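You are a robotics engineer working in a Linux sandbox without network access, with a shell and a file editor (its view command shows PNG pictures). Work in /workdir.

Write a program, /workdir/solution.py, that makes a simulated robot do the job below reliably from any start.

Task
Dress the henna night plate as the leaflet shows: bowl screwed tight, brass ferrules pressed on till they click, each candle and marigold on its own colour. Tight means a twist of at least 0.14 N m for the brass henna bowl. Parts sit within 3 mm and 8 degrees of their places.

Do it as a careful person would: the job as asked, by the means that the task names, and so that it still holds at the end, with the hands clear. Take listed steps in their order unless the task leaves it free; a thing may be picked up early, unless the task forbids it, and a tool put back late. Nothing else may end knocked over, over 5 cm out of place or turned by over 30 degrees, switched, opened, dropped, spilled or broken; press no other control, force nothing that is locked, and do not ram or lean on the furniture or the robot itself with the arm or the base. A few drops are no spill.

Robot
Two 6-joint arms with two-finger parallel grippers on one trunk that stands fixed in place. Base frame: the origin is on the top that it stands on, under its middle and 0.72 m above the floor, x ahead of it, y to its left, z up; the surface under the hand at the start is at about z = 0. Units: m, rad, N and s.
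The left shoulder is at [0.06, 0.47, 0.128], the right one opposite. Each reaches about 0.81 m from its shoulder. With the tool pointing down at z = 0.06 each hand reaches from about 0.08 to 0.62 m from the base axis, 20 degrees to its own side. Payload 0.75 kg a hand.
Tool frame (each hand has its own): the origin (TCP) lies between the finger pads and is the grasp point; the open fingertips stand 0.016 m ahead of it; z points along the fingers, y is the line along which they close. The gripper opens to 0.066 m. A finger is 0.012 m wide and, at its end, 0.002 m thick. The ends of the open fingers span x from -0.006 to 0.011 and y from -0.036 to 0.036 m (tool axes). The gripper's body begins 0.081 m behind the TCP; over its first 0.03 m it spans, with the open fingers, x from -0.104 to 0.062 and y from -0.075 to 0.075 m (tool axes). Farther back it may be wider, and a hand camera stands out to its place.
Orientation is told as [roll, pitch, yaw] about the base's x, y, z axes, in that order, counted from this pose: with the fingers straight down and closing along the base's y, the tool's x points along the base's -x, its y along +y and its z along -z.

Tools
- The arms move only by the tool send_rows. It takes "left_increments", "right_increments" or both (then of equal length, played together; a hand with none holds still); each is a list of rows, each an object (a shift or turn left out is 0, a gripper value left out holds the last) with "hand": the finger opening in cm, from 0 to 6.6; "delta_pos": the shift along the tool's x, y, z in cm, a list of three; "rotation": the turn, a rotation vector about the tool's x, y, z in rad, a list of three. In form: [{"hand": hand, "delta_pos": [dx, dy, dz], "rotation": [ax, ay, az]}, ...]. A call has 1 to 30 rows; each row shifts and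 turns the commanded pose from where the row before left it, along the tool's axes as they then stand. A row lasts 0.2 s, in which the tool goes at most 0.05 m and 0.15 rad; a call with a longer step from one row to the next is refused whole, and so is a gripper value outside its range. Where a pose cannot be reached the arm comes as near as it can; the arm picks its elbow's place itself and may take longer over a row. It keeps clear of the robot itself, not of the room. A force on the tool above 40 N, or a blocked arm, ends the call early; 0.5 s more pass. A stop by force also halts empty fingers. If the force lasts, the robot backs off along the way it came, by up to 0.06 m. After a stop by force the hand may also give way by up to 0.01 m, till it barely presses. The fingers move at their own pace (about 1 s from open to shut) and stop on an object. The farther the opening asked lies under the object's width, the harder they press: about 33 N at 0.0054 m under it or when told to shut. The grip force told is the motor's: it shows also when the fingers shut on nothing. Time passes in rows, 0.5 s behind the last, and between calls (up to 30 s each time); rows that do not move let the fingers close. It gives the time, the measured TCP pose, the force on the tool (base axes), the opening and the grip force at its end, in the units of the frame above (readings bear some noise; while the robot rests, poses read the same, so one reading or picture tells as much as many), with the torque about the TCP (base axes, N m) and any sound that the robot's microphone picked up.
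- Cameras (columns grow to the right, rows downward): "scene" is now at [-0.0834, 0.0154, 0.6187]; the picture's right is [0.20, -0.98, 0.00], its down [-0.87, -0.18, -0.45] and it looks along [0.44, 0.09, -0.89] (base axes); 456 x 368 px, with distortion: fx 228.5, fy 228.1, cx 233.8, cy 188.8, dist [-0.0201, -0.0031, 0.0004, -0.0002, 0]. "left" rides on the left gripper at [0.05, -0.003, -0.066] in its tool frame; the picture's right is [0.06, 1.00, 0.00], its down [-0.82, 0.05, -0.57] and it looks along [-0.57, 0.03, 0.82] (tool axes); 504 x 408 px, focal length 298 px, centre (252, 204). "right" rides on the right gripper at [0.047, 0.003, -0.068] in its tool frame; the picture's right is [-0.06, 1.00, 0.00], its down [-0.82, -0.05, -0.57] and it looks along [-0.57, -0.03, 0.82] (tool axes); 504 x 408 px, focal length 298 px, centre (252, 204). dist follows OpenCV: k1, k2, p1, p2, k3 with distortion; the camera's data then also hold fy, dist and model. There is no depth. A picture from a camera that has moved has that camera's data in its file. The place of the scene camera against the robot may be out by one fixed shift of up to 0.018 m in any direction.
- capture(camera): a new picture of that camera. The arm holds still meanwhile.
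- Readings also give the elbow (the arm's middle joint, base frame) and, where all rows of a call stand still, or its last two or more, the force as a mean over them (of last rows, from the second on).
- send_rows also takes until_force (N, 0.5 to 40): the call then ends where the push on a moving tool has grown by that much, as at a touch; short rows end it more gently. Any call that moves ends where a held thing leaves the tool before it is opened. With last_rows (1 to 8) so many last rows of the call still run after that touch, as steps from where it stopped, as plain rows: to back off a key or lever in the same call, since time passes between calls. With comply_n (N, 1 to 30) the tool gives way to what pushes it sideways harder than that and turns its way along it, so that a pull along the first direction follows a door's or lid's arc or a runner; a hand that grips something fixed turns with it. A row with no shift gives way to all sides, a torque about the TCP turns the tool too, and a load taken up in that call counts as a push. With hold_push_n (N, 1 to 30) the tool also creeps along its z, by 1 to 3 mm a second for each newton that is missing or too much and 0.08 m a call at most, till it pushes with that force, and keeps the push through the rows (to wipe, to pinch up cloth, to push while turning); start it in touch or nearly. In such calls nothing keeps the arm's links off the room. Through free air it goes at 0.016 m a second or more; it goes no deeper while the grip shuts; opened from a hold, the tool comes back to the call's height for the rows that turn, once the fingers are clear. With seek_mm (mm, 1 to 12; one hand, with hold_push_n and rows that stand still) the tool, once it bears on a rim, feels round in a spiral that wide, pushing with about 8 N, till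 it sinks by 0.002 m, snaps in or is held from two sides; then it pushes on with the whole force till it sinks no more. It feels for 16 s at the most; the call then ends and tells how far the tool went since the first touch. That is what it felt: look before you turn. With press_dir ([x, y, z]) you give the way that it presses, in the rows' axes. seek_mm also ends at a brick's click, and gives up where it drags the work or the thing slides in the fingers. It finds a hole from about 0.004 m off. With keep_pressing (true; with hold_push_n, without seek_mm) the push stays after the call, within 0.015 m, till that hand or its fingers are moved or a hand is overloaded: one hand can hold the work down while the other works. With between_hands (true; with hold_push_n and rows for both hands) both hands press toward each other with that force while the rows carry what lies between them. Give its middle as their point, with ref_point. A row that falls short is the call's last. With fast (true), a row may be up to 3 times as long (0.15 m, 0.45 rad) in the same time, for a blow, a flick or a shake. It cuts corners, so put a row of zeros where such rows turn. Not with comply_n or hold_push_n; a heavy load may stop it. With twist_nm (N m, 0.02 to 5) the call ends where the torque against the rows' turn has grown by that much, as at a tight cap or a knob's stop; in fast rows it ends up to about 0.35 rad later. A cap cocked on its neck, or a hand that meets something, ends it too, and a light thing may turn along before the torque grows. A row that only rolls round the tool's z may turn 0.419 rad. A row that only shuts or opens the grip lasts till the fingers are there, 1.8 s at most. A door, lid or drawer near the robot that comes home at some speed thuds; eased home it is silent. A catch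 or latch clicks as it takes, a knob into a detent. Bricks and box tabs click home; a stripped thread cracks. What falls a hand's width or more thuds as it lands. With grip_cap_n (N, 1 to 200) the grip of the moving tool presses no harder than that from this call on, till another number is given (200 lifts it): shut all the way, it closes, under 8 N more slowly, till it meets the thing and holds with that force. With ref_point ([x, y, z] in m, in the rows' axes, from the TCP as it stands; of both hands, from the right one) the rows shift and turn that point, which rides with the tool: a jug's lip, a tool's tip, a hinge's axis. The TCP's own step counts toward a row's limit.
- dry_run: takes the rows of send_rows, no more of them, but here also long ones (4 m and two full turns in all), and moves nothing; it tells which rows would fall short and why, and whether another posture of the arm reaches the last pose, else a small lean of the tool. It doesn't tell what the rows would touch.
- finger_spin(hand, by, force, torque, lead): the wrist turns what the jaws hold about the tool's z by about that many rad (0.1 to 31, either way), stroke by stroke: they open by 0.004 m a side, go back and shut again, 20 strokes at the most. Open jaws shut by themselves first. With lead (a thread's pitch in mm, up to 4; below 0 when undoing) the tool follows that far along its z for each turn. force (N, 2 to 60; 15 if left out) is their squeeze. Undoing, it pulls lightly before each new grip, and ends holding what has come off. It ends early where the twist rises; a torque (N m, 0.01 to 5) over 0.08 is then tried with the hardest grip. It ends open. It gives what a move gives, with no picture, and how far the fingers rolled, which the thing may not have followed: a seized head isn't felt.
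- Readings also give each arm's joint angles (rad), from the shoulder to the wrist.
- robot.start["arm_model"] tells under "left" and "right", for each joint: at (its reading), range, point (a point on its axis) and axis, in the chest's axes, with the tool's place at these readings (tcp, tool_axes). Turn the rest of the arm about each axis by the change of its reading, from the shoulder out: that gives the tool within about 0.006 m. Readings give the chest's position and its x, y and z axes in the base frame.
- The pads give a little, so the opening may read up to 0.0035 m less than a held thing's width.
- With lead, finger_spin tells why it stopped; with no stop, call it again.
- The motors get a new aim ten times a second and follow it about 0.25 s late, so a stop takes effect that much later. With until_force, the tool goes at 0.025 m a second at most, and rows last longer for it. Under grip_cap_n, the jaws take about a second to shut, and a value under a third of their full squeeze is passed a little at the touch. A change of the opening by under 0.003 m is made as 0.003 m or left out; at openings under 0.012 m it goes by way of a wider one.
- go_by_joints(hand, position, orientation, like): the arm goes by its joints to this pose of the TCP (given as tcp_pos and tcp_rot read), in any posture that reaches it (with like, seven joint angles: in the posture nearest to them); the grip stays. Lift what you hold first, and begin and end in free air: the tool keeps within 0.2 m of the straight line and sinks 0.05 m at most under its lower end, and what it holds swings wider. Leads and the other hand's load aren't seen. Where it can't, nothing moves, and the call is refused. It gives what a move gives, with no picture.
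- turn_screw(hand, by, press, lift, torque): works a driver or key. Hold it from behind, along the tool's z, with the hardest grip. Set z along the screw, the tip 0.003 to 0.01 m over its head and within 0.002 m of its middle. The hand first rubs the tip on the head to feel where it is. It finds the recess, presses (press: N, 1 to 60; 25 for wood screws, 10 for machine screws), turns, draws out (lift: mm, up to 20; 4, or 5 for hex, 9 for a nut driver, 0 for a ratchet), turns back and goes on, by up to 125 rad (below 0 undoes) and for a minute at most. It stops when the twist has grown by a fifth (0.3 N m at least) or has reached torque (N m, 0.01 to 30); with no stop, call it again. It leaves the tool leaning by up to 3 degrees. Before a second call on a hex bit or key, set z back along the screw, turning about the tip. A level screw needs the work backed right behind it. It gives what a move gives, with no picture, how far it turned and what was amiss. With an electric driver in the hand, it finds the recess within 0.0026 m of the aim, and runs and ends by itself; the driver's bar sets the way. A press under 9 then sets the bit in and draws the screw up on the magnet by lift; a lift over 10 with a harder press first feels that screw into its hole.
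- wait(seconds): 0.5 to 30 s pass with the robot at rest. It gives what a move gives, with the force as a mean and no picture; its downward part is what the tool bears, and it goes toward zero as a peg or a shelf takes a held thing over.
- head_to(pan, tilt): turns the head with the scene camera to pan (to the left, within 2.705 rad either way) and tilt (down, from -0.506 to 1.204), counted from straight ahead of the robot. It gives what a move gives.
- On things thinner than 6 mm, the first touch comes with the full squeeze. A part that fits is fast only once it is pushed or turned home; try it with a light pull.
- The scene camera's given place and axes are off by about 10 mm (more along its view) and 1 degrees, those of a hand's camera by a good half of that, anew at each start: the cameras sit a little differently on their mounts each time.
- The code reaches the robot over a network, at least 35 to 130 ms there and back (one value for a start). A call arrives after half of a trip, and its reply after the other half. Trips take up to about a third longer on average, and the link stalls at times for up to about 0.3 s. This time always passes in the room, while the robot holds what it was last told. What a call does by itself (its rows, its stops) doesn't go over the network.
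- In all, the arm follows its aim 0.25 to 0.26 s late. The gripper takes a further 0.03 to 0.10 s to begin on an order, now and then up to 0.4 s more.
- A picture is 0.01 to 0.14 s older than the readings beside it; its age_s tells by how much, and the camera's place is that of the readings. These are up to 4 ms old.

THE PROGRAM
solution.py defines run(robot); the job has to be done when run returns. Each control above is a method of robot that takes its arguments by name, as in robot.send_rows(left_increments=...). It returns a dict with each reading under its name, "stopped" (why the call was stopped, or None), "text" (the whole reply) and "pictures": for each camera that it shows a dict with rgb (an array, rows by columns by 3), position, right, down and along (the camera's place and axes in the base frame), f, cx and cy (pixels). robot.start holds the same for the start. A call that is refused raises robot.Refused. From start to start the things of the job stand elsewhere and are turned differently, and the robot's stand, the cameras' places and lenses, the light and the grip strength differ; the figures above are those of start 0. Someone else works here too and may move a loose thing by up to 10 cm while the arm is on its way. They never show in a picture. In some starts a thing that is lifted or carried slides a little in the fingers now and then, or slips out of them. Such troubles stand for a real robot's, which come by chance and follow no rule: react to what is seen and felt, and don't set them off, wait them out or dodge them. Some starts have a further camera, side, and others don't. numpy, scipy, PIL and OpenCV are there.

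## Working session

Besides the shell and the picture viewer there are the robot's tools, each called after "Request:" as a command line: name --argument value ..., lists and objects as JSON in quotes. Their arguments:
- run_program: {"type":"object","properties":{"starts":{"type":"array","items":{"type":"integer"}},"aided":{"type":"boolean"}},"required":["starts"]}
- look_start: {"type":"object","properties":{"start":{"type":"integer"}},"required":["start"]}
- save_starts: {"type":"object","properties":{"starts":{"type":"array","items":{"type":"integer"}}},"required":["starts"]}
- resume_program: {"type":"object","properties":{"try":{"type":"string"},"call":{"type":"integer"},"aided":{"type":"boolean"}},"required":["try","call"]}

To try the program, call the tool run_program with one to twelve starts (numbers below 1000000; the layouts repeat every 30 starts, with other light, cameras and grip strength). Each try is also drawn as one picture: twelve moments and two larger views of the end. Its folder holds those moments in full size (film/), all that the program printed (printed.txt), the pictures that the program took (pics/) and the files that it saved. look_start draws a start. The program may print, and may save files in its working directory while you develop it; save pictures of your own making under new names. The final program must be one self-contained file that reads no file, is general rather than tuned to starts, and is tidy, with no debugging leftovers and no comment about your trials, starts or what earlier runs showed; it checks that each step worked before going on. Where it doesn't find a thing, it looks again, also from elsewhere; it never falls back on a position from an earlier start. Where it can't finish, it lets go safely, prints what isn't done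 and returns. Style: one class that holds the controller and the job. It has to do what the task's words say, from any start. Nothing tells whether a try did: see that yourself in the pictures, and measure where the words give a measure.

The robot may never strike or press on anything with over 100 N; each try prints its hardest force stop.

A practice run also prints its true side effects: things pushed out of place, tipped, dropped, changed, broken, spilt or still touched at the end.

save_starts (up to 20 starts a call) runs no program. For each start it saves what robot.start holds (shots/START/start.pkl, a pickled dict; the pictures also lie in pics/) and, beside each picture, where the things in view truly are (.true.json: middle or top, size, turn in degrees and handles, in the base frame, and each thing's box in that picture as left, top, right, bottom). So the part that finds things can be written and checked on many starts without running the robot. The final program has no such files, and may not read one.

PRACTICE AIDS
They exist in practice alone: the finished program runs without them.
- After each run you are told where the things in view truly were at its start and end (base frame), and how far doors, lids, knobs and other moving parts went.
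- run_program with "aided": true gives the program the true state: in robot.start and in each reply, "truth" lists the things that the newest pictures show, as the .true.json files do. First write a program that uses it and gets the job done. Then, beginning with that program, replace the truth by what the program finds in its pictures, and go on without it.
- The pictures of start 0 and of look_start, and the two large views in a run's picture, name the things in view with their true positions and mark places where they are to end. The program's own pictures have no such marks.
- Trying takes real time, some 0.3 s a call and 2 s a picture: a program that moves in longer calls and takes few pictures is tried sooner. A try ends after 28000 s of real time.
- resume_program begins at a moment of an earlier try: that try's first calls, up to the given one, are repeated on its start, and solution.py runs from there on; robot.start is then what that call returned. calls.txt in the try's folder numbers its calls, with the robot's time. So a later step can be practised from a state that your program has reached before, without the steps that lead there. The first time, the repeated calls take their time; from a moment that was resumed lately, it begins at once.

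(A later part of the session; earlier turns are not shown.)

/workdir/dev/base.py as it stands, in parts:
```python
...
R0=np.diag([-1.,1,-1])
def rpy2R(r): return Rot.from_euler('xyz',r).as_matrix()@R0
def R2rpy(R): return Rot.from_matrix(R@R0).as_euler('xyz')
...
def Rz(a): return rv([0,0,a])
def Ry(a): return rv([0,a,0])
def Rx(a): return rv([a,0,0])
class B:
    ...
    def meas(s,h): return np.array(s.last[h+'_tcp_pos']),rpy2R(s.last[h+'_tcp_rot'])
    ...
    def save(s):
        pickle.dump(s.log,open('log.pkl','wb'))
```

```bash
cd /workdir/runs/004_start0; ls . pics; head -c 3500 printed.txt; echo; head -20 calls.txt | cut -c1-300
```

```text
.:
calls.txt
film
film.png
log.pkl
pics
printed.txt
solution.py

pics:
000_left.json
000_left.png
000_right.json
000_right.png
000_scene.json
000_scene.png
003_left.json
003_left.png
005_left.json
005_left.png
008_left.json
008_left.png
010_left.json
010_left.png
012_left.json
012_left.png
014_left.json
014_left.png
017_left.json
017_left.png
019_left.json
019_left.png
024_left.json
024_left.png
027_left.json
027_left.png
031_right.json
031_right.png
033_scene.json
033_scene.png
['Refused', '__class__', '__copy__', '__deepcopy__', '__delattr__', '__dict__', '__dir__', '__doc__', '__eq__', '__firstlineno__', '__format__', '__ge__', '__getattr__', '__getattribute__', '__getstate__', '__gt__', '__hash__', '__init__', '__init_subclass__', '__le__', '__lt__', '__module__', '__ne__', '__new__', '__reduce__', '__reduce_ex__', '__repr__', '__setattr__', '__sizeof__', '__static_attributes__', '__str__', '__subclasshook__', '__weakref__', '_answer', '_n', 'start']
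 right t 1.9 p [ 0.3019 -0.2986  0.2496] err mm [ 1.9  1.4 -0.4] rot err [0.4 0.  0. ] F [5.7, 3.0, 2.6] M [0.06, -0.19, -0.02] op 0.0661 0.1 stop None []
t: 1.9
left_tcp_pos: [0.3425, 0.2383, 0.208]
left_tcp_rot: [0.011, 0.014, -0.005]
left_force: [-1.4, 0.9, -1.0]
left_moment: [0.1, -0.06, 0.0]
left_opening: 0.0661
left_grasp_force: 0.1
left_joint angles: [0.686, 0.033, 0.0, 1.599, 0.002, 1.527, 0.681]
left_elbow: [0.1141, 0.426, 0.4262]
right_tcp_pos: [0.3019, -0.2986, 0.2496]
right_tcp_rot: [0.007, 0.0, 0.0]
right_force: [5.7, 3.0, 2.6]
right_moment: [0.06, -0.19, -0.02]
right_opening: 0.0661
right_grasp_force: 0.1
right_joint angles: [0.611, -0.209, 0.0, 1.728, 0.007, 1.618, 0.611]
right_elbow: [0.057, -0.472, 0.434]
right joints allow a turn about the tool's z of: [2.443, -3.665]
chest position: [-0.0, 0.0, 0.1279]
chest axes: [[1.0, 0.0, 0.0], [0.0, 1.0, 0.0], [0.0, 0.0, 1.0]]
head pan, tilt: [0.199, 1.1]
dict_keys(['stopped', 'text', 't', 'left_tcp_pos', 'left_tcp_rot', 'left_force', 'left_moment', 'left_opening', 'left_grasp_force', 'left_joint angles', 'left_elbow', 'right_tcp_pos', 'right_tcp_rot', 'right_force', 'right_moment', 'right_opening', 'right_grasp_force', 'right_joint angles', 'right_elbow', "right joints allow a turn about the tool's z of", 'chest position', 'chest axes', 'head pan, tilt', 'truth', 'pictures'])
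 left t 3.5 p [0.4671 0.153  0.238 ] err mm [-2.9  3.  -2. ] rot err [0.24 0.97 0.16] F [-6.3, 7.0, -3.0] M [0.07, 0.18, 0.08] op 0.0661 0.1 stop None []
 left t 4.8 p [0.431  0.1491 0.135 ] err mm [ 1.  -0.9 -5. ] rot err [0.57 0.86 0.33] F [5.9, -8.0, 0.6] M [0.05, 0.15, 0.1] op 0.0661 0.0 stop None []
 left t 6.6 p [0.4715 0.0307 0.2398] err mm [ 1.5  0.7 -0.2] rot err [0.33 0.17 0.11] F [-8.5, 13.3, -6.7] M [-0.09, -0.16, -0.09] op 0.0661 0.1 stop None []
 left t 7.9 p [0.4307 0.0291 0.1265] err mm [  0.7  -0.9 -13.5] rot err [1.24 1.08 0.14] F [8.7, -13.1, -0.8] M [0.12, 0.15, 0.07] op 0.0661 0.1 stop None []
 left t 9.2 p [ 0.4492 -0.0208  0.1817] err mm [-20.8  69.2 -58.3] rot err [0.33 0.06 0.11] F [-4.1, 7.8, -0.8] M [-0.08, -0.17, -0.06] op 0.0661 0.0 stop None []
 left t 10.6 p [ 0.4074 -0.0203  0.0675] err mm [-22.6  69.7 -72.5] rot err [1.58 0.96 0.08] F [8.1, -16.9, -0.8] M [0.09, 0.13, 0.11] op 0.0661 0.1 stop None []
 left t 12.8 p [0.3101 0.1071 0.1344] err mm [-19.9  67.1 -65.6] rot err [ 0.81 -0.28  0.19] F [9.5, -8.8, -0.4] M [-0.03, -0.22, 0.07] op 0.0661 0.1 stop None []
 left t 14.3 p [0.3075 0.1081 0.0227] err mm [-22.5  68.1 -57.3] rot err [ 0.17  0.57 -0.52] F [3.4, -5.4, 4.8] M [-0.09, 0.21, -0.07] op 0.0655 0.0 stop None []
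 left t 15.6 p [0.3071 0.1106 0.1309] err mm [-22.9  70.6 -69.1] rot err [ 1.2   0.69 -0.01] F [0.6, 0.4, -5.0] M [-0.15, -0.04, -0.01] op 0.0661 0.1 stop None []
 left t 17.2 p [0.3384 0.2806 0.0912] err mm [-21.6  66.6 -58.8] rot err [ 0.29  0.4  -0.12] F [7.0, -4.3, -0.8] M [0.13, 0.13, 0.02] op 0.0661 0.1 stop None []
 left t 18.7 p [0.3296 0.2807 0.0174] err mm [-15.4  66.7 -42.6
1 1.9 s send_rows
2 3.5 s send_rows
3 3.6 s capture
4 4.8 s send_rows
5 4.9 s capture
6 6.6 s send_rows
7 6.7 s capture
8 7.9 s send_rows
9 8.0 s capture
10 9.2 s send_rows
11 9.3 s capture
12 10.6 s send_rows
13 10.6 s capture
14 12.8 s send_rows
15 12.9 s capture
16 14.3 s send_rows
17 14.4 s capture
18 15.6 s send_rows
19 17.2 s send_rows
20 18.7 s send_rows
```

```bash
cd /workdir/runs/004_start0; cat > /workdir/dev/mont.py <<'E'
import sys,cv2,numpy as np
# usage: mont.py out cols scale rot files...
out,cols,sc,rot=sys.argv[1],int(sys.argv[2]),float(sys.argv[3]),int(sys.argv[4])
ims=[]
for f in sys.argv[5:]:
    im=cv2.imread(f)
    if rot: im=im[::-1,::-1].copy()
    im=cv2.resize(im,None,fx=sc,fy=sc,interpolation=cv2.INTER_CUBIC)
    cv2.putText(im,f.split('/')[-1][:-4],(3,14),0,0.5,(255,255,0),1)
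    ims.append(im)
H=max(i.shape[0] for i in ims);W=max(i.shape[1] for i in ims)
ims=[cv2.copyMakeBorder(i,0,H-i.shape[0],0,W-i.shape[1],0) for i in ims]
while len(ims)%cols: ims.append(ims[0]*0)
cv2.imwrite(out,np.vstack([np.hstack(ims[i:i+cols]) for i in range(0,len(ims),cols)]))
E
python3 /workdir/dev/mont.py /workdir/dev/a.png 2 1.7 1 pics/003_left.png pics/008_left.png pics/010_left.png pics/012_left.png;  python3 /workdir/dev/mont.py /workdir/dev/b.png 2 1.7 1 pics/017_left.png pics/019_left.png pics/027_left.png pics/031_right.png
```

```text
(no output)
```

View /workdir/dev/a.png

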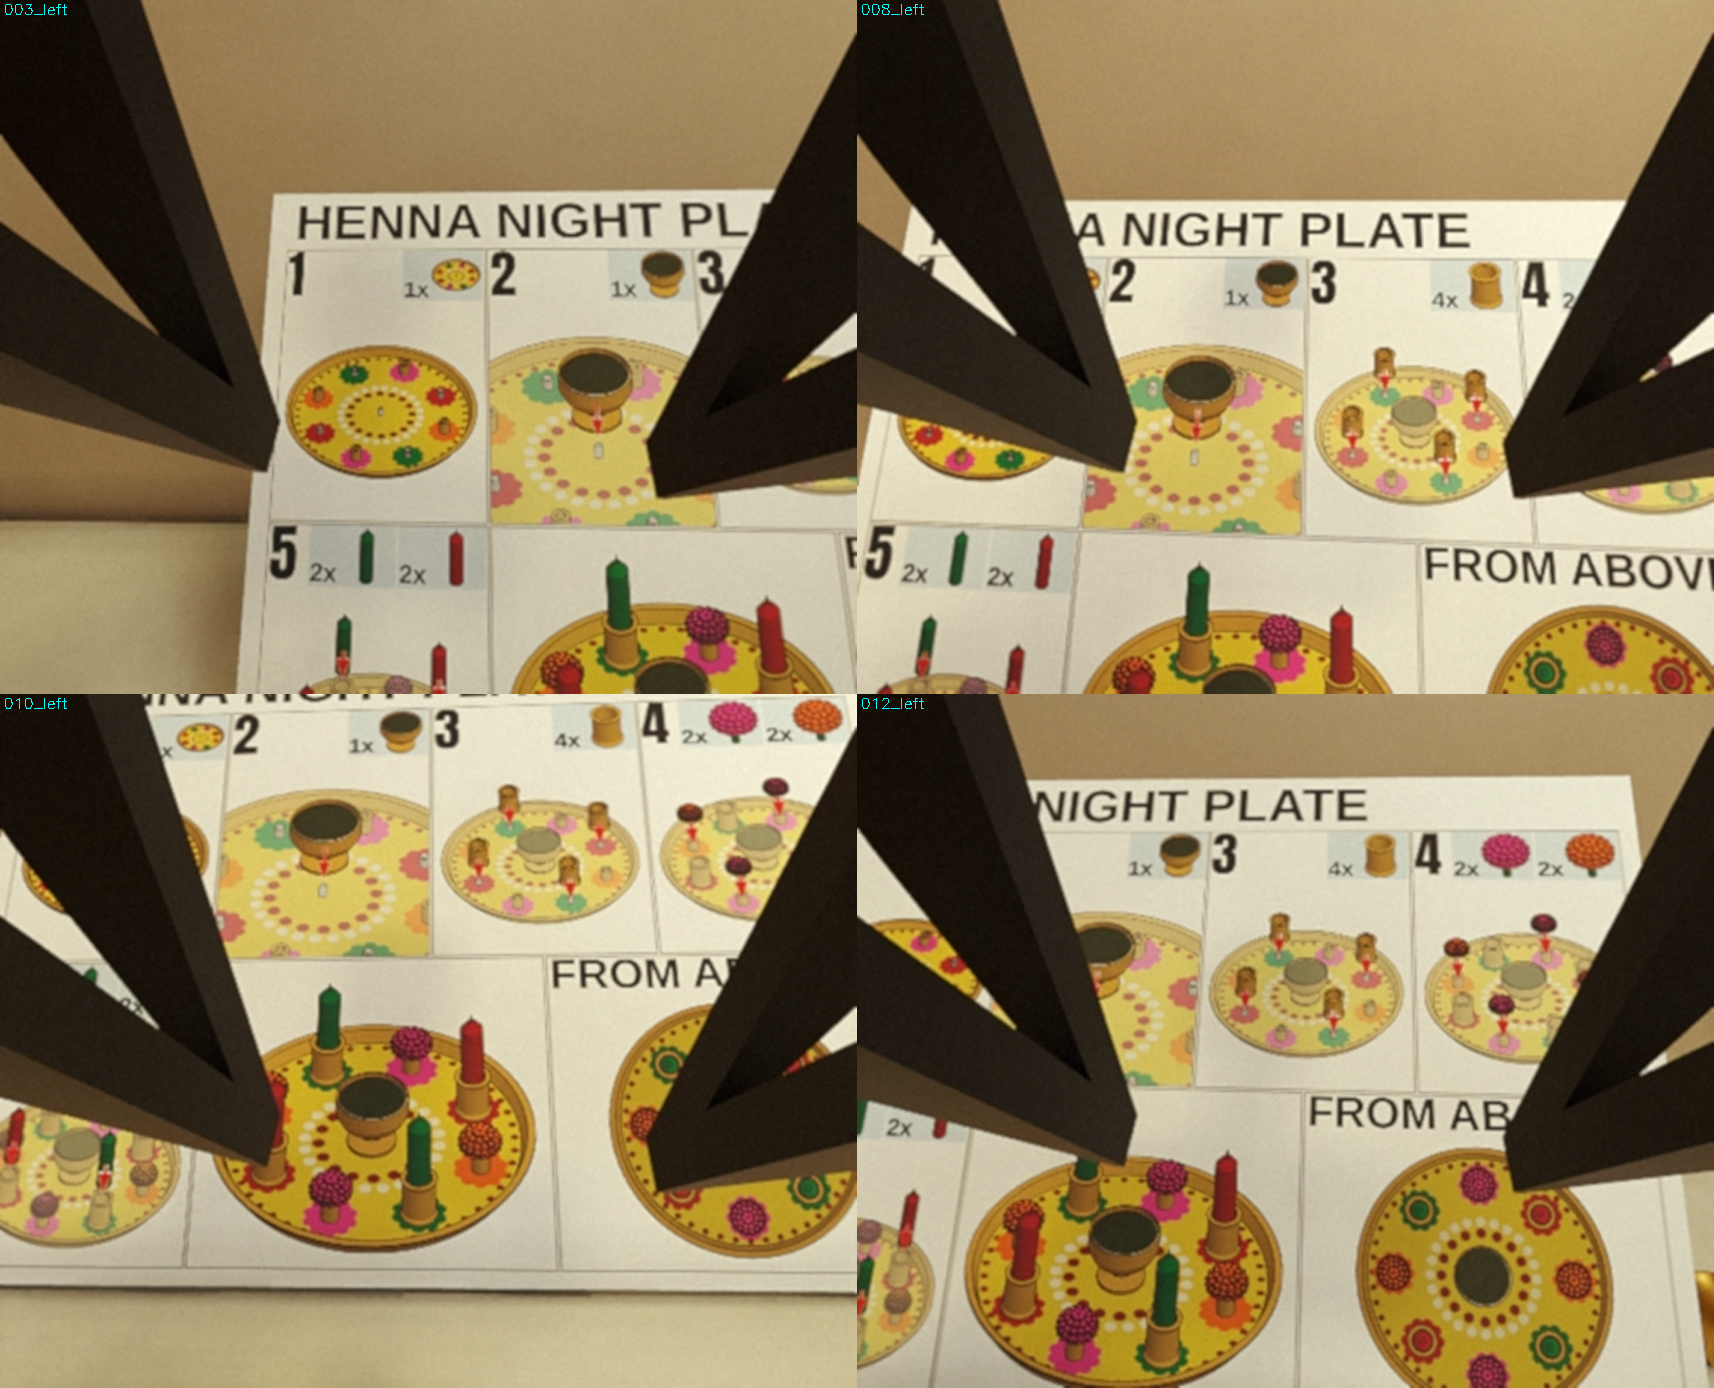

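View /workdir/dev/b.png

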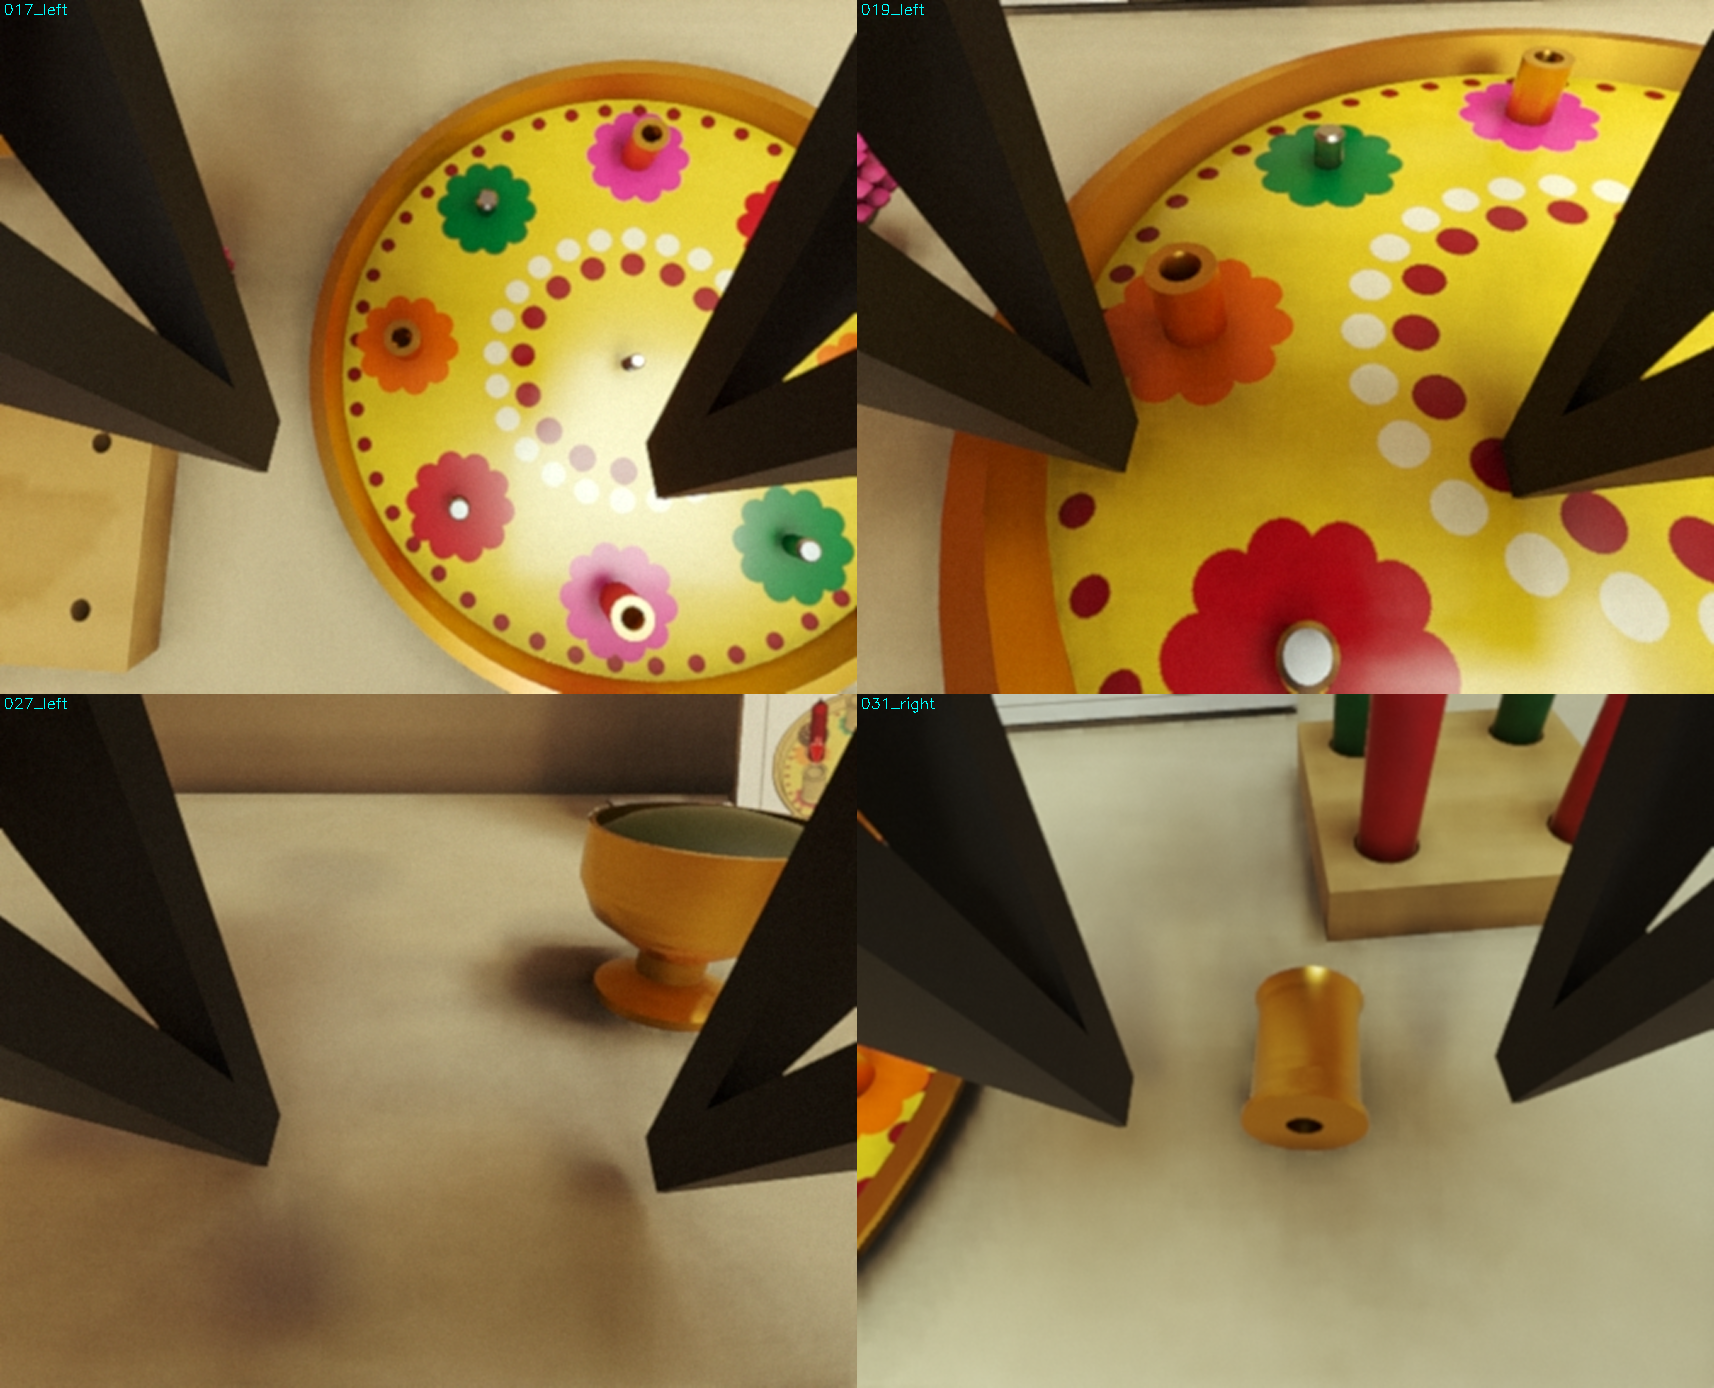

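```bash
cd /workdir; cat > dev/kin.py <<'E'
SH={'left':np.array([0.06,0.47,0.128]),'right':np.array([0.06,-0.47,0.128])}
SG={'left':-1.,'right':1.}
UA=np.hypot(0.05955,0.3); UOFF=np.arctan2(0.05955,0.3); FA=0.3; WL=0.2
RT=Ry(-np.pi/2)@R0   # tool axes when all joints point straight ahead
LO=np.array([-3.054,-1.815,0.035,-3.054,-1.8326,-3.054]); HI=np.array([3.054,1.2217,3.1067,3.054,2.199,3.054])
def fk(h,q,full=False):
    s=SG[h]; A=Rz(s*q[0])@Ry(q[1]); e=SH[h]+A@[0.05955,0,0.3]
    A=A@Ry(q[2]-np.pi/2); w=e+A@[FA,0,0]
    A=A@Rx(s*q[3])@Ry(q[4])@Rx(s*q[5])
    p=w+A@[WL,0,0]
    return (p,A@RT,e,w) if full else (p,A@RT)
def ik(h,p,R):
    s=SG[h]; w=np.array(p)-WL*R[:,2]-SH[h]
    az=np.arctan2(w[1],w[0]); r=np.hypot(w[0],w[1]); d=np.linalg.norm(w)
    c=(UA**2+FA**2-d*d)/(2*UA*FA)
    if abs(c)>1: return None
    inner=np.arccos(c)
    up=np.arctan2(w[2],r)+np.arccos((UA**2+d*d-FA**2)/(2*UA*d))
    q1=np.pi/2-up-UOFF; q2=np.pi-inner+UOFF
    M=(Rz(az)@Ry(q1+q2-np.pi/2)).T@R@RT.T
    q4=np.arccos(np.clip(M[0,0],-1,1)); q3=np.arctan2(M[1,0],-M[2,0]); q5=np.arctan2(M[0,1],M[0,2])
    return np.array([s*az,q1,q2,s*q3,q4,s*q5])
E
python3 - <<'E'
exec(open('dev/base.py').read()); exec(open('dev/kin.py').read())
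for s in range(30):
    d=pickle.load(open(f'shots/{s}/start.pkl','rb'))
    o=f'{s} '
    for h in('left','right'):
        p=np.array(d[h+'_tcp_pos']);R=rpy2R(d[h+'_tcp_rot']);c=d['pictures'][h]
        q=np.delete(d[h+'_joint angles'],2)
        if s<3: print(h,q,ik(h,p,R)-q,fk(h,q)[0]-p, d['arm_model'][h]['point'][1])
        o+=str(np.round(R.T@(c['position']-p),3))+str(np.round(R.T@c['along'],2))+str(np.round(R.T@c['right'],2))+str(c['f'])+' '
    if s%3==0 or s in(8,14,16,19): print(o, d['chest position'],d['arm_model']['left']['point'][1], d['pictures']['scene']['position'], 'head pan, tilt' in d)
E
```

```text
left [ 0.686  0.033  1.599 -0.002  1.527  0.682] [ 0.0011  0.0001 -0.0016  0.0003  0.001   0.0021] [ 0.0002  0.0005 -0.0004] [0.06, 0.47, 0.0]
right [0.948 0.49  0.941 0.002 1.73  0.942] [-0.0007 -0.0005 -0.0009 -0.0021 -0.0008  0.0012] [-0.0008  0.0002 -0.0005] [0.06, -0.47, 0.0]
0 [ 0.05  -0.002 -0.066][-0.57  0.04  0.82][ 0.06  1.   -0.  ]297.7 [ 0.047  0.003 -0.069][-0.57 -0.03  0.82][-0.06  1.   -0.  ]297.7  [-0.0, 0.0, 0.1279] [0.06, 0.47, 0.0] [-0.0834  0.0154  0.6187] True
left [0.529 0.002 1.473 0.    1.682 0.525] [-0.0001 -0.0001 -0.0012 -0.0018  0.0008 -0.0003] [-0.0002 -0.0003 -0.0004] [0.06, 0.47, 0.0]
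right [0.935 0.426 1.042 0.    1.691 0.932] [ 0.0003 -0.0007  0.0001  0.0005  0.001   0.0003] [ 0.0004  0.0001 -0.0003] [0.06, -0.47, 0.0]
left [0.679 0.016 1.407 0.    1.737 0.675] [ 0.0003  0.0002 -0.0026 -0.0003 -0.0004  0.0012] [-0.0004  0.0004 -0.0007] [0.06, 0.47, 0.0]
right [0.942 0.471 0.969 0.003 1.721 0.939] [ 0.0015 -0.0004  0.0001 -0.0016 -0.0008  0.0006] [ 0.0003 -0.0003 -0.0001] [0.06, -0.47, 0.0]
3 [ 0.047 -0.002 -0.068][-0.57  0.03  0.82][ 0.06  1.   -0.  ]297.7 [ 0.047  0.003 -0.069][-0.57 -0.03  0.82][-0.06  1.   -0.  ]297.7  [-0.0, 0.0001, 0.128] [0.06, 0.47, 0.0] [-0.0764  0.0077  0.6236] True
6 [ 0.047 -0.003 -0.068][-0.57  0.04  0.82][ 0.06  1.   -0.  ]297.7 [ 0.047  0.003 -0.069][-0.57 -0.03  0.82][-0.06  1.   -0.  ]297.7  [-0.0001, -0.0001, 0.1278] [0.06, 0.47, 0.0] [-0.0815  0.0142  0.6199] True
8 [ 0.047 -0.002 -0.068][-0.57  0.03  0.82][0.06 1.   0.  ]297.7 [ 0.047  0.003 -0.069][-0.57 -0.03  0.82][-0.06  1.    0.  ]297.7  [0.0001, 0.0, 0.128] [0.06, 0.47, 0.0] [-2.7411  0.522   0.8097] False
9 [ 0.047 -0.002 -0.068][-0.57  0.04  0.82][0.06 1.   0.  ]297.7 [ 0.047  0.003 -0.069][-0.57 -0.03  0.82][-0.06  1.   -0.  ]297.7  [0.0, -0.0001, 0.1279] [0.06, 0.47, 0.0] [-0.0839 -0.0006  0.6171] True
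12 [ 0.047 -0.002 -0.069][-0.57  0.03  0.82][0.06 1.   0.  ]297.7 [ 0.047  0.003 -0.069][-0.58 -0.04  0.82][-0.06  1.    0.  ]297.7  [0.0, -0.0001, 0.1279] [0.06, 0.47, 0.0] [-0.0737  0.012   0.6265] True
14 [ 0.047 -0.003 -0.068][-0.57  0.03  0.82][0.06 1.   0.  ]297.7 [ 0.047  0.003 -0.069][-0.57 -0.04  0.82][-0.06  1.   -0.  ]297.7  [-0.0002, -0.0001, 0.128] [0.06, 0.47, 0.0] [-2.7876  0.4047  0.8423] False
15 [ 0.049 -0.003 -0.067][-0.57  0.03  0.82][ 0.06  1.   -0.  ]297.7 [ 0.047  0.003 -0.069][-0.58 -0.03  0.82][-0.06  1.   -0.  ]297.7  [0.0001, 0.0002, 0.128] [0.06, 0.47, 0.0] [-0.073   0.0001  0.6264] True
16 [ 0.047 -0.002 -0.068][-0.57  0.03  0.82][0.06 1.   0.  ]297.7 [ 0.047  0.003 -0.069][-0.57 -0.03  0.82][-0.06  1.    0.  ]297.7  [-0.0, 0.0002, 0.1279] [0.06, 0.47, 0.0] [-2.387   0.4887  1.4123] False
18 [ 0.047 -0.002 -0.068][-0.57  0.03  0.82][0.06 1.   0.  ]297.7 [ 0.047  0.003 -0.069][-0.57 -0.04  0.82][-0.06  1.    0.  ]297.7  [0.0001, 0.0, 0.128] [0.06, 0.47, 0.0] [-0.078   0.0277  0.6259] True
19 [ 0.047 -0.002 -0.068][-0.58  0.04  0.82][ 0.06  1.   -0.  ]297.7 [ 0.048  0.003 -0.069][-0.58 -0.03  0.82][-0.06  1.   -0.  ]297.7  [0.0, -0.0001, 0.128] [0.06, 0.47, 0.0] [-2.6673  0.4986  1.1904] False
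21 [ 0.047 -0.002 -0.068][-0.57  0.03  0.82][0.06 1.   0.  ]297.7 [ 0.047  0.003 -0.069][-0.57 -0.04  0.82][-0.06  1.    0.  ]297.7  [-0.0001, -0.0001, 0.128] [0.06, 0.47, 0.0] [-0.0794  0.0104  0.6212] True
24 [ 0.047 -0.002 -0.068][-0.57  0.03  0.82][0.06 1.   0.  ]297.7 [ 0.047  0.003 -0.069][-0.58 -0.03  0.82][-0.06  1.    0.  ]297.7  [-0.0001, 0.0, 0.1282] [0.06, 0.47, 0.0] [-2.5337  0.5206  1.2073] False
27 [ 0.047 -0.002 -0.068][-0.57  0.03  0.82][0.06 1.   0.  ]297.7 [ 0.047  0.003 -0.069][-0.57 -0.04  0.82][-0.06  1.    0.  ]297.7  [0.0001, 0.0, 0.128] [0.06, 0.47, 0.0] [-0.075   0.0058  0.6247] True
```

```bash
cd /workdir; cat >> dev/kin.py <<'E'
def ok(h,p,R):
    q=ik(h,p,R); return q is not None and np.all(q>LO+0.02) and np.all(q<HI-0.02)
class B2(B):
    def move(s,h,p,R,**kw):
        assert ok(h,p,R),(h,p,R2rpy(R),ik(h,p,R))
        r=B.move(s,h,p,R,**kw)
        if r['stopped']: s.cmd[h]=s.meas(h)
        return r
    def show(s,h,tag=''):
        p,R=s.meas(h); pc,Rc=s.cmd[h]
        print(tag,h[0],'t',s.last['t'],'c',pc,'e',np.round(1000*(p-pc),1),'dq',np.round(1000*(ik(h,p,R)-ik(h,pc,Rc)),1),'F',s.last[h+'_force'],'M',s.last[h+'_moment'],'op',s.last[h+'_opening'],s.last[h+'_grasp_force'],s.last['stopped'] or '')
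        s.log.append(('move',h,dict(cmd=s.cmd[h],meas=(p,R),t=s.last['t'],F=s.last[h+'_force'],M=s.last[h+'_moment'])))
    def cap(s,c,tag=''):
        r=s.r.capture(camera=c); s.log.append((tag,c,dict(pic=dict(r['pictures'][c]),last={k:v for k,v in s.last.items() if k!='pictures'},truth=r.get('truth')))); return r['pictures'][c]
    def wait(s,h,t):
        s.last=s.r.wait(seconds=t); s.show(h,'wait')
E
cat > dev/e2.py <<'E'
def run(robot):
    b=B2(robot)
    b.move('right',[0.3,-0.3,0.25],R0)
    P=np.array([0.33,0.08,0.10])
    b.move('left',P,R0); b.cap('left','step')
    b.wait('left',2);b.wait('left',5); b.cap('left','step')
    for ax in range(3):
        for d in (2,2,2,4,4,4,-4,-4,-4,-4,-2,-4,-4,-4,-4):
            P=P+np.eye(3)[ax]*d/1000
            b.move('left',P,R0)
            if d in(4,-4) : b.cap('left','step')
    b.wait('left',3)
    b.save()
E
cat dev/base.py dev/kin.py dev/e2.py > solution.py
```

```text
(no output)
```

Request:
run_program --starts '[0]'

```text
start 0: the program ran to its end; ended at 54 s after 85 calls; force stops 0; side effects: none; picture: runs/005_start0/film.png
truly, at the start (base frame, m): henna night plate middle [0.331, 0.043, 0.011], turned -94.0 degrees; candle middle [0.385, -0.195, 0.039], turned 180.0 degrees; plastic marigold middle [0.036, 0.092, 0.018], turned -154.0 degrees; candle middle [0.445, -0.195, 0.039], turned 180.0 degrees; plastic marigold middle [0.361, 0.214, 0.018], turned 175.0 degrees; candle middle [0.385, -0.255, 0.039], turned 180.0 degrees; plastic marigold middle [0.185, 0.327, 0.018], turned 64.0 degrees; candle middle [0.445, -0.255, 0.039], turned 180.0 degrees; plastic marigold middle [0.281, 0.379, 0.018], turned 12.0 degrees; brass henna bowl middle [0.435, 0.299,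 0.025], turned 15.0 degrees; candle ferrule middle [0.139, -0.102, 0.013], turned -135.0 degrees; candle ferrule middle [0.576, -0.224, 0.013], turned 172.0 degrees; candle ferrule middle [0.314, -0.164, 0.013], turned -8.0 degrees; candle ferrule middle [0.045, -0.084, 0.013], turned 168.0 degrees; leaflet middle [0.613, 0.029, 0.133], turned -91.0 degrees; lac bangle middle [0.32, -0.445, 0.006], turned -90.0 degrees
truly, at the end (base frame, m): henna night plate middle [0.331, 0.043, 0.011], turned -94.0 degrees; candle middle [0.385, -0.195, 0.039], turned 180.0 degrees; plastic marigold middle [0.036, 0.092, 0.018], turned -154.0 degrees; candle middle [0.445, -0.195, 0.039], turned 180.0 degrees; plastic marigold middle [0.361, 0.214, 0.018], turned 175.0 degrees; candle middle [0.385, -0.255, 0.039], turned 180.0 degrees; plastic marigold middle [0.185, 0.327, 0.018], turned 64.0 degrees; candle middle [0.445, -0.255, 0.039], turned 180.0 degrees; plastic marigold middle [0.281, 0.379, 0.018], turned 12.0 degrees; brass henna bowl middle [0.435, 0.299, 0.025], turned 15.0 degrees; candle ferrule middle [0.139, -0.102, 0.013], turned -135.0 degrees; candle ferrule middle [0.576, -0.224, 0.013], turned 172.0 degrees; candle ferrule middle [0.314, -0.164, 0.013], turned -8.0 degrees; candle ferrule middle [0.045, -0.084, 0.013], turned 168.0 degrees; lac bangle middle [0.32, -0.445, 0.006], turned -90.0 degrees; leaflet middle [0.613, 0.029, 0.133], turned -91.0 degrees
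q [-3.1 -6.9 10.2 -5.7 -2.1 -3.7] F [-5.7, 8.9, -2.1] M [-0.22, -0.04, 0.01] op 0.0661 0.1 
 l t 37.4 c [0.314 0.064 0.1  ] e [0.9 3.2 0.6] dq [-2.8 -7.4 10.1 -5.7 -1.4 -1.5] F [-5.5, 8.6, -2.4] M [-0.23, -0.06, 0.0] op 0.0661 0.0 
 l t 38.3 c [0.314 0.064 0.102] e [ 0.6  2.6 -0.7] dq [-2.1 -3.8  8.6 -4.5 -1.6 -1.1] F [-4.7, 7.7, -2.6] M [-0.26, -0.1, 0.0] op 0.0661 0.0 
 l t 39.1 c [0.314 0.064 0.104] e [ 0.3  2.7 -2. ] dq [-1.3 -2.4 10.8 -5.6 -3.5  0. ] F [-5.5, 7.4, -2.4] M [-0.25, -0.05, 0.01] op 0.0661 0.0 
 l t 39.9 c [0.314 0.064 0.106] e [ 0.2  2.8 -2.8] dq [-1.9 -1.6 12.1 -3.8 -4.6 -1.1] F [-5.4, 6.6, -2.4] M [-0.23, -0.01, 0.02] op 0.0661 0.1 
 l t 40.7 c [0.314 0.064 0.11 ] e [ 0.9  2.  -2.7] dq [-2.3  1.9  6.1 -3.8 -2.1 -1.5] F [-4.5, 7.0, -2.5] M [-0.23, -0.02, 0.03] op 0.0661 0.1 
 l t 41.5 c [0.314 0.064 0.114] e [ 0.3  2.4 -4.5] dq [-1.2  4.6  7.9 -4.8 -1.2 -0.3] F [-4.1, 5.6, -3.0] M [-0.22, -0.03, 0.01] op 0.0661 0.1 
 l t 42.4 c [0.314 0.064 0.118] e [ 0.5  2.4 -6.3] dq [-1.9  8.1  8.4 -4.1 -2.4 -1.1] F [-2.5, 4.5, -2.7] M [-0.23, -0.06, -0.02] op 0.0661 0.0 
 l t 43.3 c [0.314 0.064 0.114] e [ 0.8  1.9 -2.1] dq [-2.   4.1  0.5 -3.7  4.9 -1.3] F [0.3, 0.8, 0.0] M [0.17, 0.19, 0.0] op 0.0661 0.0 
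 l t 44.1 c [0.314 0.064 0.11 ] e [1.9 0.2 1.4] dq [-1.7  1.7 -7.5 -4.5  5.4 -0.8] F [2.3, -4.6, 1.6] M [0.16, 0.19, 0.04] op 0.0661 0.1 
 l t 45.0 c [0.314 0.064 0.106] e [ 2.3 -0.4  3.1] dq [-1.6 -0.7 -9.5 -5.   4.7 -0.6] F [2.0, -2.5, 2.9] M [0.11, 0.17, 0.02] op 0.0661 0.0 
 l t 46.0 c [0.314 0.064 0.102] e [ 2.2 -0.2  4.4] dq [-1.9 -3.2 -9.8 -4.4  6.7 -0.9] F [1.1, -1.3, 3.5] M [0.15, 0.21, 0.01] op 0.0661 0.0 
 l t 46.8 c [0.314 0.064 0.1  ] e [ 2.2 -0.3  5. ] dq [-1.5 -5.4 -8.2 -5.1  4.6 -0.4] F [1.5, -2.3, 3.2] M [0.12, 0.17, 0.03] op 0.0661 0.1 
 l t 47.6 c [0.314 0.064 0.096] e [ 2.1 -0.3  5. ] dq [-1.3 -5.8 -7.7 -5.1  4.4 -0.1] F [1.6, -1.1, 3.6] M [0.14, 0.17, 0.02] op 0.0661 0.1 
 l t 48.6 c [0.314 0.064 0.092] e [ 1.8 -0.1  4.4] dq [-1.3 -4.6 -7.5 -4.5  5.8 -2.2] F [0.8, -1.0, 3.3] M [0.15, 0.19, 0.0] op 0.0661 0.0 
 l t 49.5 c [0.314 0.064 0.088] e [1.8 0.2 4.4] dq [-1.6 -5.7 -5.8 -4.5  5.2 -2.5] F [0.1, -1.3, 4.1] M [0.18, 0.18, 0.04] op 0.0661 0.0 
 l t 50.4 c [0.314 0.064 0.084] e [ 2.3 -0.9  4.7] dq [-1.  -3.9 -9.8 -5.1  4.7 -1.6] F [1.3, -1.1, 3.8] M [0.16, 0.15, 0.03] op 0.0661 0.0 
wait l t 54.0 c [0.314 0.064 0.084] e [ 2.3 -0.9  4.7] dq [-1.  -3.9 -9.8 -5.1  4.7 -1.6] F [1.4, -3.0, 3.9] M [0.11, 0.16, 0.02] op 0.0661 0.1
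```

```bash
cd /workdir/runs/005_start0; head -34 printed.txt | cut -c1-125; python3 - <<'E'
import pickle,numpy as np
np.set_printoptions(precision=4,suppress=True)
L=pickle.load(open('log.pkl','rb'))
from scipy.spatial.transform import Rotation as Rot
R0=np.diag([-1.,1,-1])
for t,c,d in L[:14]:
    if t=='step':
        p=np.array(d['last']['left_tcp_pos']);R=Rot.from_euler('xyz',d['last']['left_tcp_rot']).as_matrix()@R0;c=d['pic']
        print(R.T@(c['position']-p),R.T@c['along'],R.T@c['right'],c['age_s'])
E
```

```text
 r t 1.9 c [ 0.3  -0.3   0.25] e [ 1.9  1.4 -0.4] dq [-3.7  5.  -3.6  5.7 -5.5 -3.4] F [5.7, 3.0, 2.6] M [0.06, -0.19, -0.02]
 l t 3.5 c [0.33 0.08 0.1 ] e [-1.7  3.8 -0.3] dq [-0.3 -6.  10.9 -3.1  6.5 -2.6] F [-5.3, 7.9, -0.9] M [0.12, 0.17, 0.01] op
wait l t 6.2 c [0.33 0.08 0.1 ] e [-1.3  3.2 -0.2] dq [-0.1 -5.5  9.7 -3.6  4.3 -2.2] F [-5.5, 7.4, 0.0] M [0.13, 0.18, 0.03]
wait l t 11.8 c [0.33 0.08 0.1 ] e [-1.3  3.2 -0.2] dq [-0.1 -5.5  9.7 -3.6  4.3 -2.2] F [-5.2, 8.2, -0.3] M [0.14, 0.24, 0.0
 l t 12.6 c [0.332 0.08  0.1  ] e [-2.2  2.1  0. ] dq [ 3.  -6.3 10.3 -4.1  1.7 -0. ] F [-6.0, 7.6, -1.0] M [0.03, 0.14, 0.02
 l t 13.4 c [0.334 0.08  0.1  ] e [-2.4  0.8  0.1] dq [ 4.2 -5.8  9.1 -2.6 -1.5  2.9] F [-6.6, 7.5, -1.0] M [-0.15, -0.03, 0.
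 l t 14.2 c [0.336 0.08  0.1  ] e [-1.9  0.8 -0.5] dq [ 3.6 -6.3 12.  -3.1 -6.6  2.3] F [-6.5, 8.6, -2.1] M [-0.23, -0.06, 0.
 l t 15.0 c [0.34 0.08 0.1 ] e [-1.7  1.1 -0.5] dq [ 2.6 -4.9  9.7 -2.6 -3.   1.2] F [-6.0, 8.1, -1.5] M [-0.19, -0.03, 0.06]
 l t 15.9 c [0.344 0.08  0.1  ] e [-1.6  1.  -0.1] dq [ 2.5 -4.8  8.2 -2.6 -1.6  1.1] F [-7.0, 7.5, -1.4] M [-0.24, -0.05, 0.
 l t 16.7 c [0.348 0.08  0.1  ] e [-1.7  0.5  0.3] dq [ 3.3 -4.   5.5 -2.6  0.3  1.9] F [-6.9, 8.7, -2.1] M [-0.23, -0.06, 0.
 l t 17.7 c [0.344 0.08  0.1  ] e [2.3 0.5 0.4] dq [-3.4  4.3 -8.5 -2.6  6.  -4.8] F [2.1, -3.1, 2.1] M [0.12, 0.2, 0.0] op 0
 l t 18.6 c [0.34 0.08 0.1 ] e [ 2.4  0.7 -3.2] dq [-3.4 11.5 -8.1 -3.8  5.  -4.5] F [5.2, -6.4, 2.5] M [0.15, 0.18, 0.03] op
 l t 19.5 c [0.336 0.08  0.1  ] e [ 1.9  0.1 -6.3] dq [-1.7 18.9 -9.5 -4.2  4.8 -2.7] F [6.9, -9.5, 0.3] M [0.13, 0.23, 0.0] 
 l t 20.4 c [0.332 0.08  0.1  ] e [ 2.1  1.  -8.3] dq [-3.8 21.8 -7.2 -2.5  4.4 -5.2] F [6.7, -10.7, 0.6] M [0.17, 0.17, 0.05
 l t 21.2 c [0.33 0.08 0.1 ] e [ 1.9  0.1 -8.4] dq [ -2.4  24.1 -10.4  -2.4   5.5  -3.9] F [7.4, -10.5, 0.6] M [0.15, 0.21, 0
 l t 22.0 c [0.326 0.08  0.1  ] e [ 2.3  0.7 -8.1] dq [-3.2 22.1 -8.  -4.   3.9 -4.3] F [7.8, -9.6, -0.5] M [0.14, 0.22, 0.03
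 l t 22.9 c [0.322 0.08  0.1  ] e [ 1.9  0.1 -7.9] dq [-1.9 22.8 -9.7 -3.9  4.9 -3. ] F [6.7, -9.4, -0.5] M [0.09, 0.2, 0.03]
 l t 23.8 c [0.318 0.08  0.1  ] e [ 1.6  0.7 -8.3] dq [-2.1 20.9 -5.1 -3.7  2.2 -3.2] F [6.7, -10.9, 0.0] M [0.17, 0.2, 0.0] 
 l t 24.6 c [0.314 0.08  0.1  ] e [ 1.8  0.7 -8.3] dq [-2.1 22.4 -7.3 -4.7  4.7 -2.9] F [7.4, -10.1, -0.4] M [0.13, 0.14, 0.0
 l t 25.5 c [0.314 0.082 0.1  ] e [ 1.   0.1 -8.6] dq [ 0.1 22.9 -7.  -4.8  3.8 -0.7] F [7.0, -9.4, 0.2] M [0.14, 0.18, 0.02]
 l t 26.3 c [0.314 0.084 0.1  ] e [ 0.1 -0.6 -7.6] dq [ 2.3 21.7 -8.4 -4.2  5.6  1.4] F [6.2, -10.4, 0.2] M [0.15, 0.19, 0.04
 l t 27.1 c [0.314 0.086 0.1  ] e [-0.9 -0.9 -8.3] dq [ 4.5 21.4 -5.3 -4.2  2.9  3.6] F [6.5, -11.7, 0.1] M [0.14, 0.17, 0.05
 l t 27.9 c [0.314 0.09  0.1  ] e [-0.4 -1.4 -7.8] dq [ 4.2 23.1 -9.7 -4.3  5.4  3.4] F [5.9, -9.8, 0.1] M [0.18, 0.16, 0.04]
 l t 28.8 c [0.314 0.094 0.1  ] e [-0.7 -1.1 -7.2] dq [ 4.5 21.2 -8.4 -4.4  6.1  3.7] F [5.8, -10.7, 0.3] M [0.15, 0.2, 0.07]
 l t 29.6 c [0.314 0.098 0.1  ] e [ 0.2 -1.2 -7.7] dq [ 2.6 22.5 -8.5 -3.4  3.2  1.5] F [6.7, -9.9, -0.6] M [0.18, 0.19, 0.03
 l t 30.5 c [0.314 0.094 0.1  ] e [ 0.   2.6 -7.1] dq [-1.1 10.5  8.2 -5.1 -2.7 -1.6] F [-1.0, 2.7, -4.3] M [-0.23, -0.05, 0.
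 l t 31.4 c [0.314 0.09  0.1  ] e [ 0.3  3.5 -3.6] dq [-3.3  0.1 12.3 -3.5 -3.9 -2.4] F [-3.1, 5.3, -3.4] M [-0.22, -0.05, 0.
 l t 32.3 c [0.314 0.086 0.1  ] e [-0.1  2.4  0.5] dq [-0.8 -7.6 10.4 -4.6 -3.3 -1.5] F [-5.4, 8.5, -1.6] M [-0.23, -0.06, 0.
 l t 33.1 c [0.314 0.082 0.1  ] e [0.2 2.9 0.1] dq [-1.4 -7.  10.9 -5.7 -2.7  0.1] F [-4.7, 7.7, -1.4] M [-0.23, -0.08, 0.02]
 l t 34.0 c [0.314 0.08  0.1  ] e [0.9 3.2 0. ] dq [-3.  -6.5 10.5 -5.7 -2.8 -1.5] F [-4.8, 8.2, -1.2] M [-0.25, 0.0, 0.04] o
 l t 34.8 c [0.314 0.076 0.1  ] e [0.1 2.9 0.7] dq [-1.2 -7.9 10.3 -5.7 -1.2 -1.7] F [-5.1, 8.7, -1.0] M [-0.25, -0.03, 0.0] 
 l t 35.7 c [0.314 0.072 0.1  ] e [0.4 3.4 0. ] dq [-2.3 -8.2 13.3 -5.7 -3.9 -2.8] F [-5.2, 8.7, -2.8] M [-0.22, -0.06, 0.02]
 l t 36.5 c [0.314 0.068 0.1  ] e [1.  3.2 0.3] dq [-3.1 -6.9 10.2 -5.7 -2.1 -3.7] F [-5.7, 8.9, -2.1] M [-0.22, -0.04, 0.01]
 l t 37.4 c [0.314 0.064 0.1  ] e [0.9 3.2 0.6] dq [-2.8 -7.4 10.1 -5.7 -1.4 -1.5] F [-5.5, 8.6, -2.4] M [-0.23, -0.06, 0.0] 
[ 0.0498 -0.0028 -0.0657] [-0.5756  0.0344  0.817 ] [0.0603 0.9982 0.0004] 0.043
[ 0.0499 -0.0025 -0.0657] [-0.5747  0.0356  0.8176] [ 0.0603  0.9982 -0.0011] 0.024
[ 0.0501 -0.0025 -0.0662] [-0.5749  0.0372  0.8174] [ 0.0615  0.9981 -0.0022] 0.039
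[ 0.0502 -0.0026 -0.0662] [-0.5752  0.0366  0.8172] [ 0.0616  0.9981 -0.0013] 0.035
```

```bash
cd /workdir; cat > dev/e3.py <<'E'
def run(robot):
    b=B2(robot); b.show=lambda *a:None
    def T(yaw,lean): return Rz(yaw)@Ry(-lean)@R0
    def go(h,p,R,tag=None,**k):
        b.move(h,p,R,**k)
        if b.last['stopped']: print(tag,b.last['text'])
        if tag: b.cap(h,tag)
    go('right',[0.3,-0.3,0.25],R0)
    go('left',[0.33,0.2,0.2],R0)
    for o in (6.6,5,4,3,2,1,0):
        b.last=robot.send_rows(left_increments=[{'hand':o}],right_increments=[{'hand':o}]); b.cap('left','fing'); b.cap('right','fing')
    b.last=robot.send_rows(left_increments=[{'hand':6.6}],right_increments=[{'hand':6.6}])
    go('left',[0.33,0.06,0.22],T(0,-0.35),'plate')
    go('left',[0.33,0.06,0.15],T(0,-0.35),'plate')
    go('left',[0.33,0.06,0.10],T(0,0),'plate')
    go('left',[0.33,0.06,0.10],T(-0.8,0),'plate')
    go('left',[0.33,0.06,0.10],T(-1.6,0),'plate')
    go('left',[0.28,0.0,0.08],T(-2.4,0),'plate')
    go('left',[0.28,0.1,0.08],T(1.0,0),'plate')
    go('left',[0.39,0.1,0.08],T(0.5,0),'plate')
    go('left',[0.39,0.1,0.06],T(0.5,0.4),'plate')
    go('left',[0.39,0.0,0.06],T(-0.9,0.4),'plate')
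    go('left',[0.33,0.043,0.045],T(-0.9,0.0),'plate')
    go('left',[0.33,0.043,0.045],T(-0.9,0.6),'plate')
    go('left',[0.33,0.1,0.15],R0)
    # marigold
    go('left',[0.361,0.214,0.12],R0,'mari')
    go('left',[0.361,0.214,0.05],R0,'mari')
    go('left',[0.33,0.214,0.05],T(0,0.6),'mari')
    go('left',[0.33,0.214,0.12],T(0,0.6))
    go('left',[0.435,0.299,0.14],T(0,0),'bowl')
    go('left',[0.435,0.299,0.08],T(0,0),'bowl')
    go('left',[0.435,0.34,0.08],T(-1.57,0.6),'bowl')
    go('left',[0.435,0.36,0.04],T(-1.57,0.7),'bowl')
    go('left',[0.435,0.36,0.2],T(-1.57,0.7))
    # right hand
    go('right',[0.33,0.0,0.15],T(0,-0.2),'plate')
    go('right',[0.33,0.0,0.08],T(0.9,0),'plate')
    go('right',[0.28,-0.02,0.08],T(1.7,0),'plate')
    go('right',[0.28,0.08,0.08],T(1.2,0.4),'plate')
    go('right',[0.3,-0.164,0.15],R0,'fer')
    go('right',[0.314,-0.164,0.04],R0,'fer')
    go('right',[0.29,-0.164,0.04],T(0,0.6),'fer')
    go('right',[0.29,-0.164,0.13],T(0,0.0))
    go('right',[0.314,-0.164,0.13],T(1.5,0.0))
    go('right',[0.314,-0.164,0.04],T(1.5,0.0),'fer')
    go('right',[0.314,-0.164,0.13],T(1.5,0.0))
    go('right',[0.314,-0.164,0.13],T(3.0,0.0))
    go('right',[0.314,-0.164,0.06],T(3.0,0.0),'fer')
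    go('right',[0.314,-0.164,0.15],T(3.0,0.0))
    go('right',[0.314,-0.164,0.15],T(1.5,0.0))
    go('right',[0.385,-0.195,0.15],T(0,0.0),'can')
    go('right',[0.385,-0.195,0.11],T(0,0.0),'can')
    go('right',[0.34,-0.195,0.09],T(0,0.6),'can')
    go('right',[0.34,-0.195,0.2],T(0,0.6))
    # the left gripper seen from its side
    go('left',[0.3,0.1,0.1],T(0,0))
    go('right',[0.3,-0.14,0.15],T(1.57,0.9),'side')
    b.cap('scene','side')
    b.save()
E
cat dev/base.py dev/kin.py dev/e3.py > solution.py
```

```text
(no output)
```

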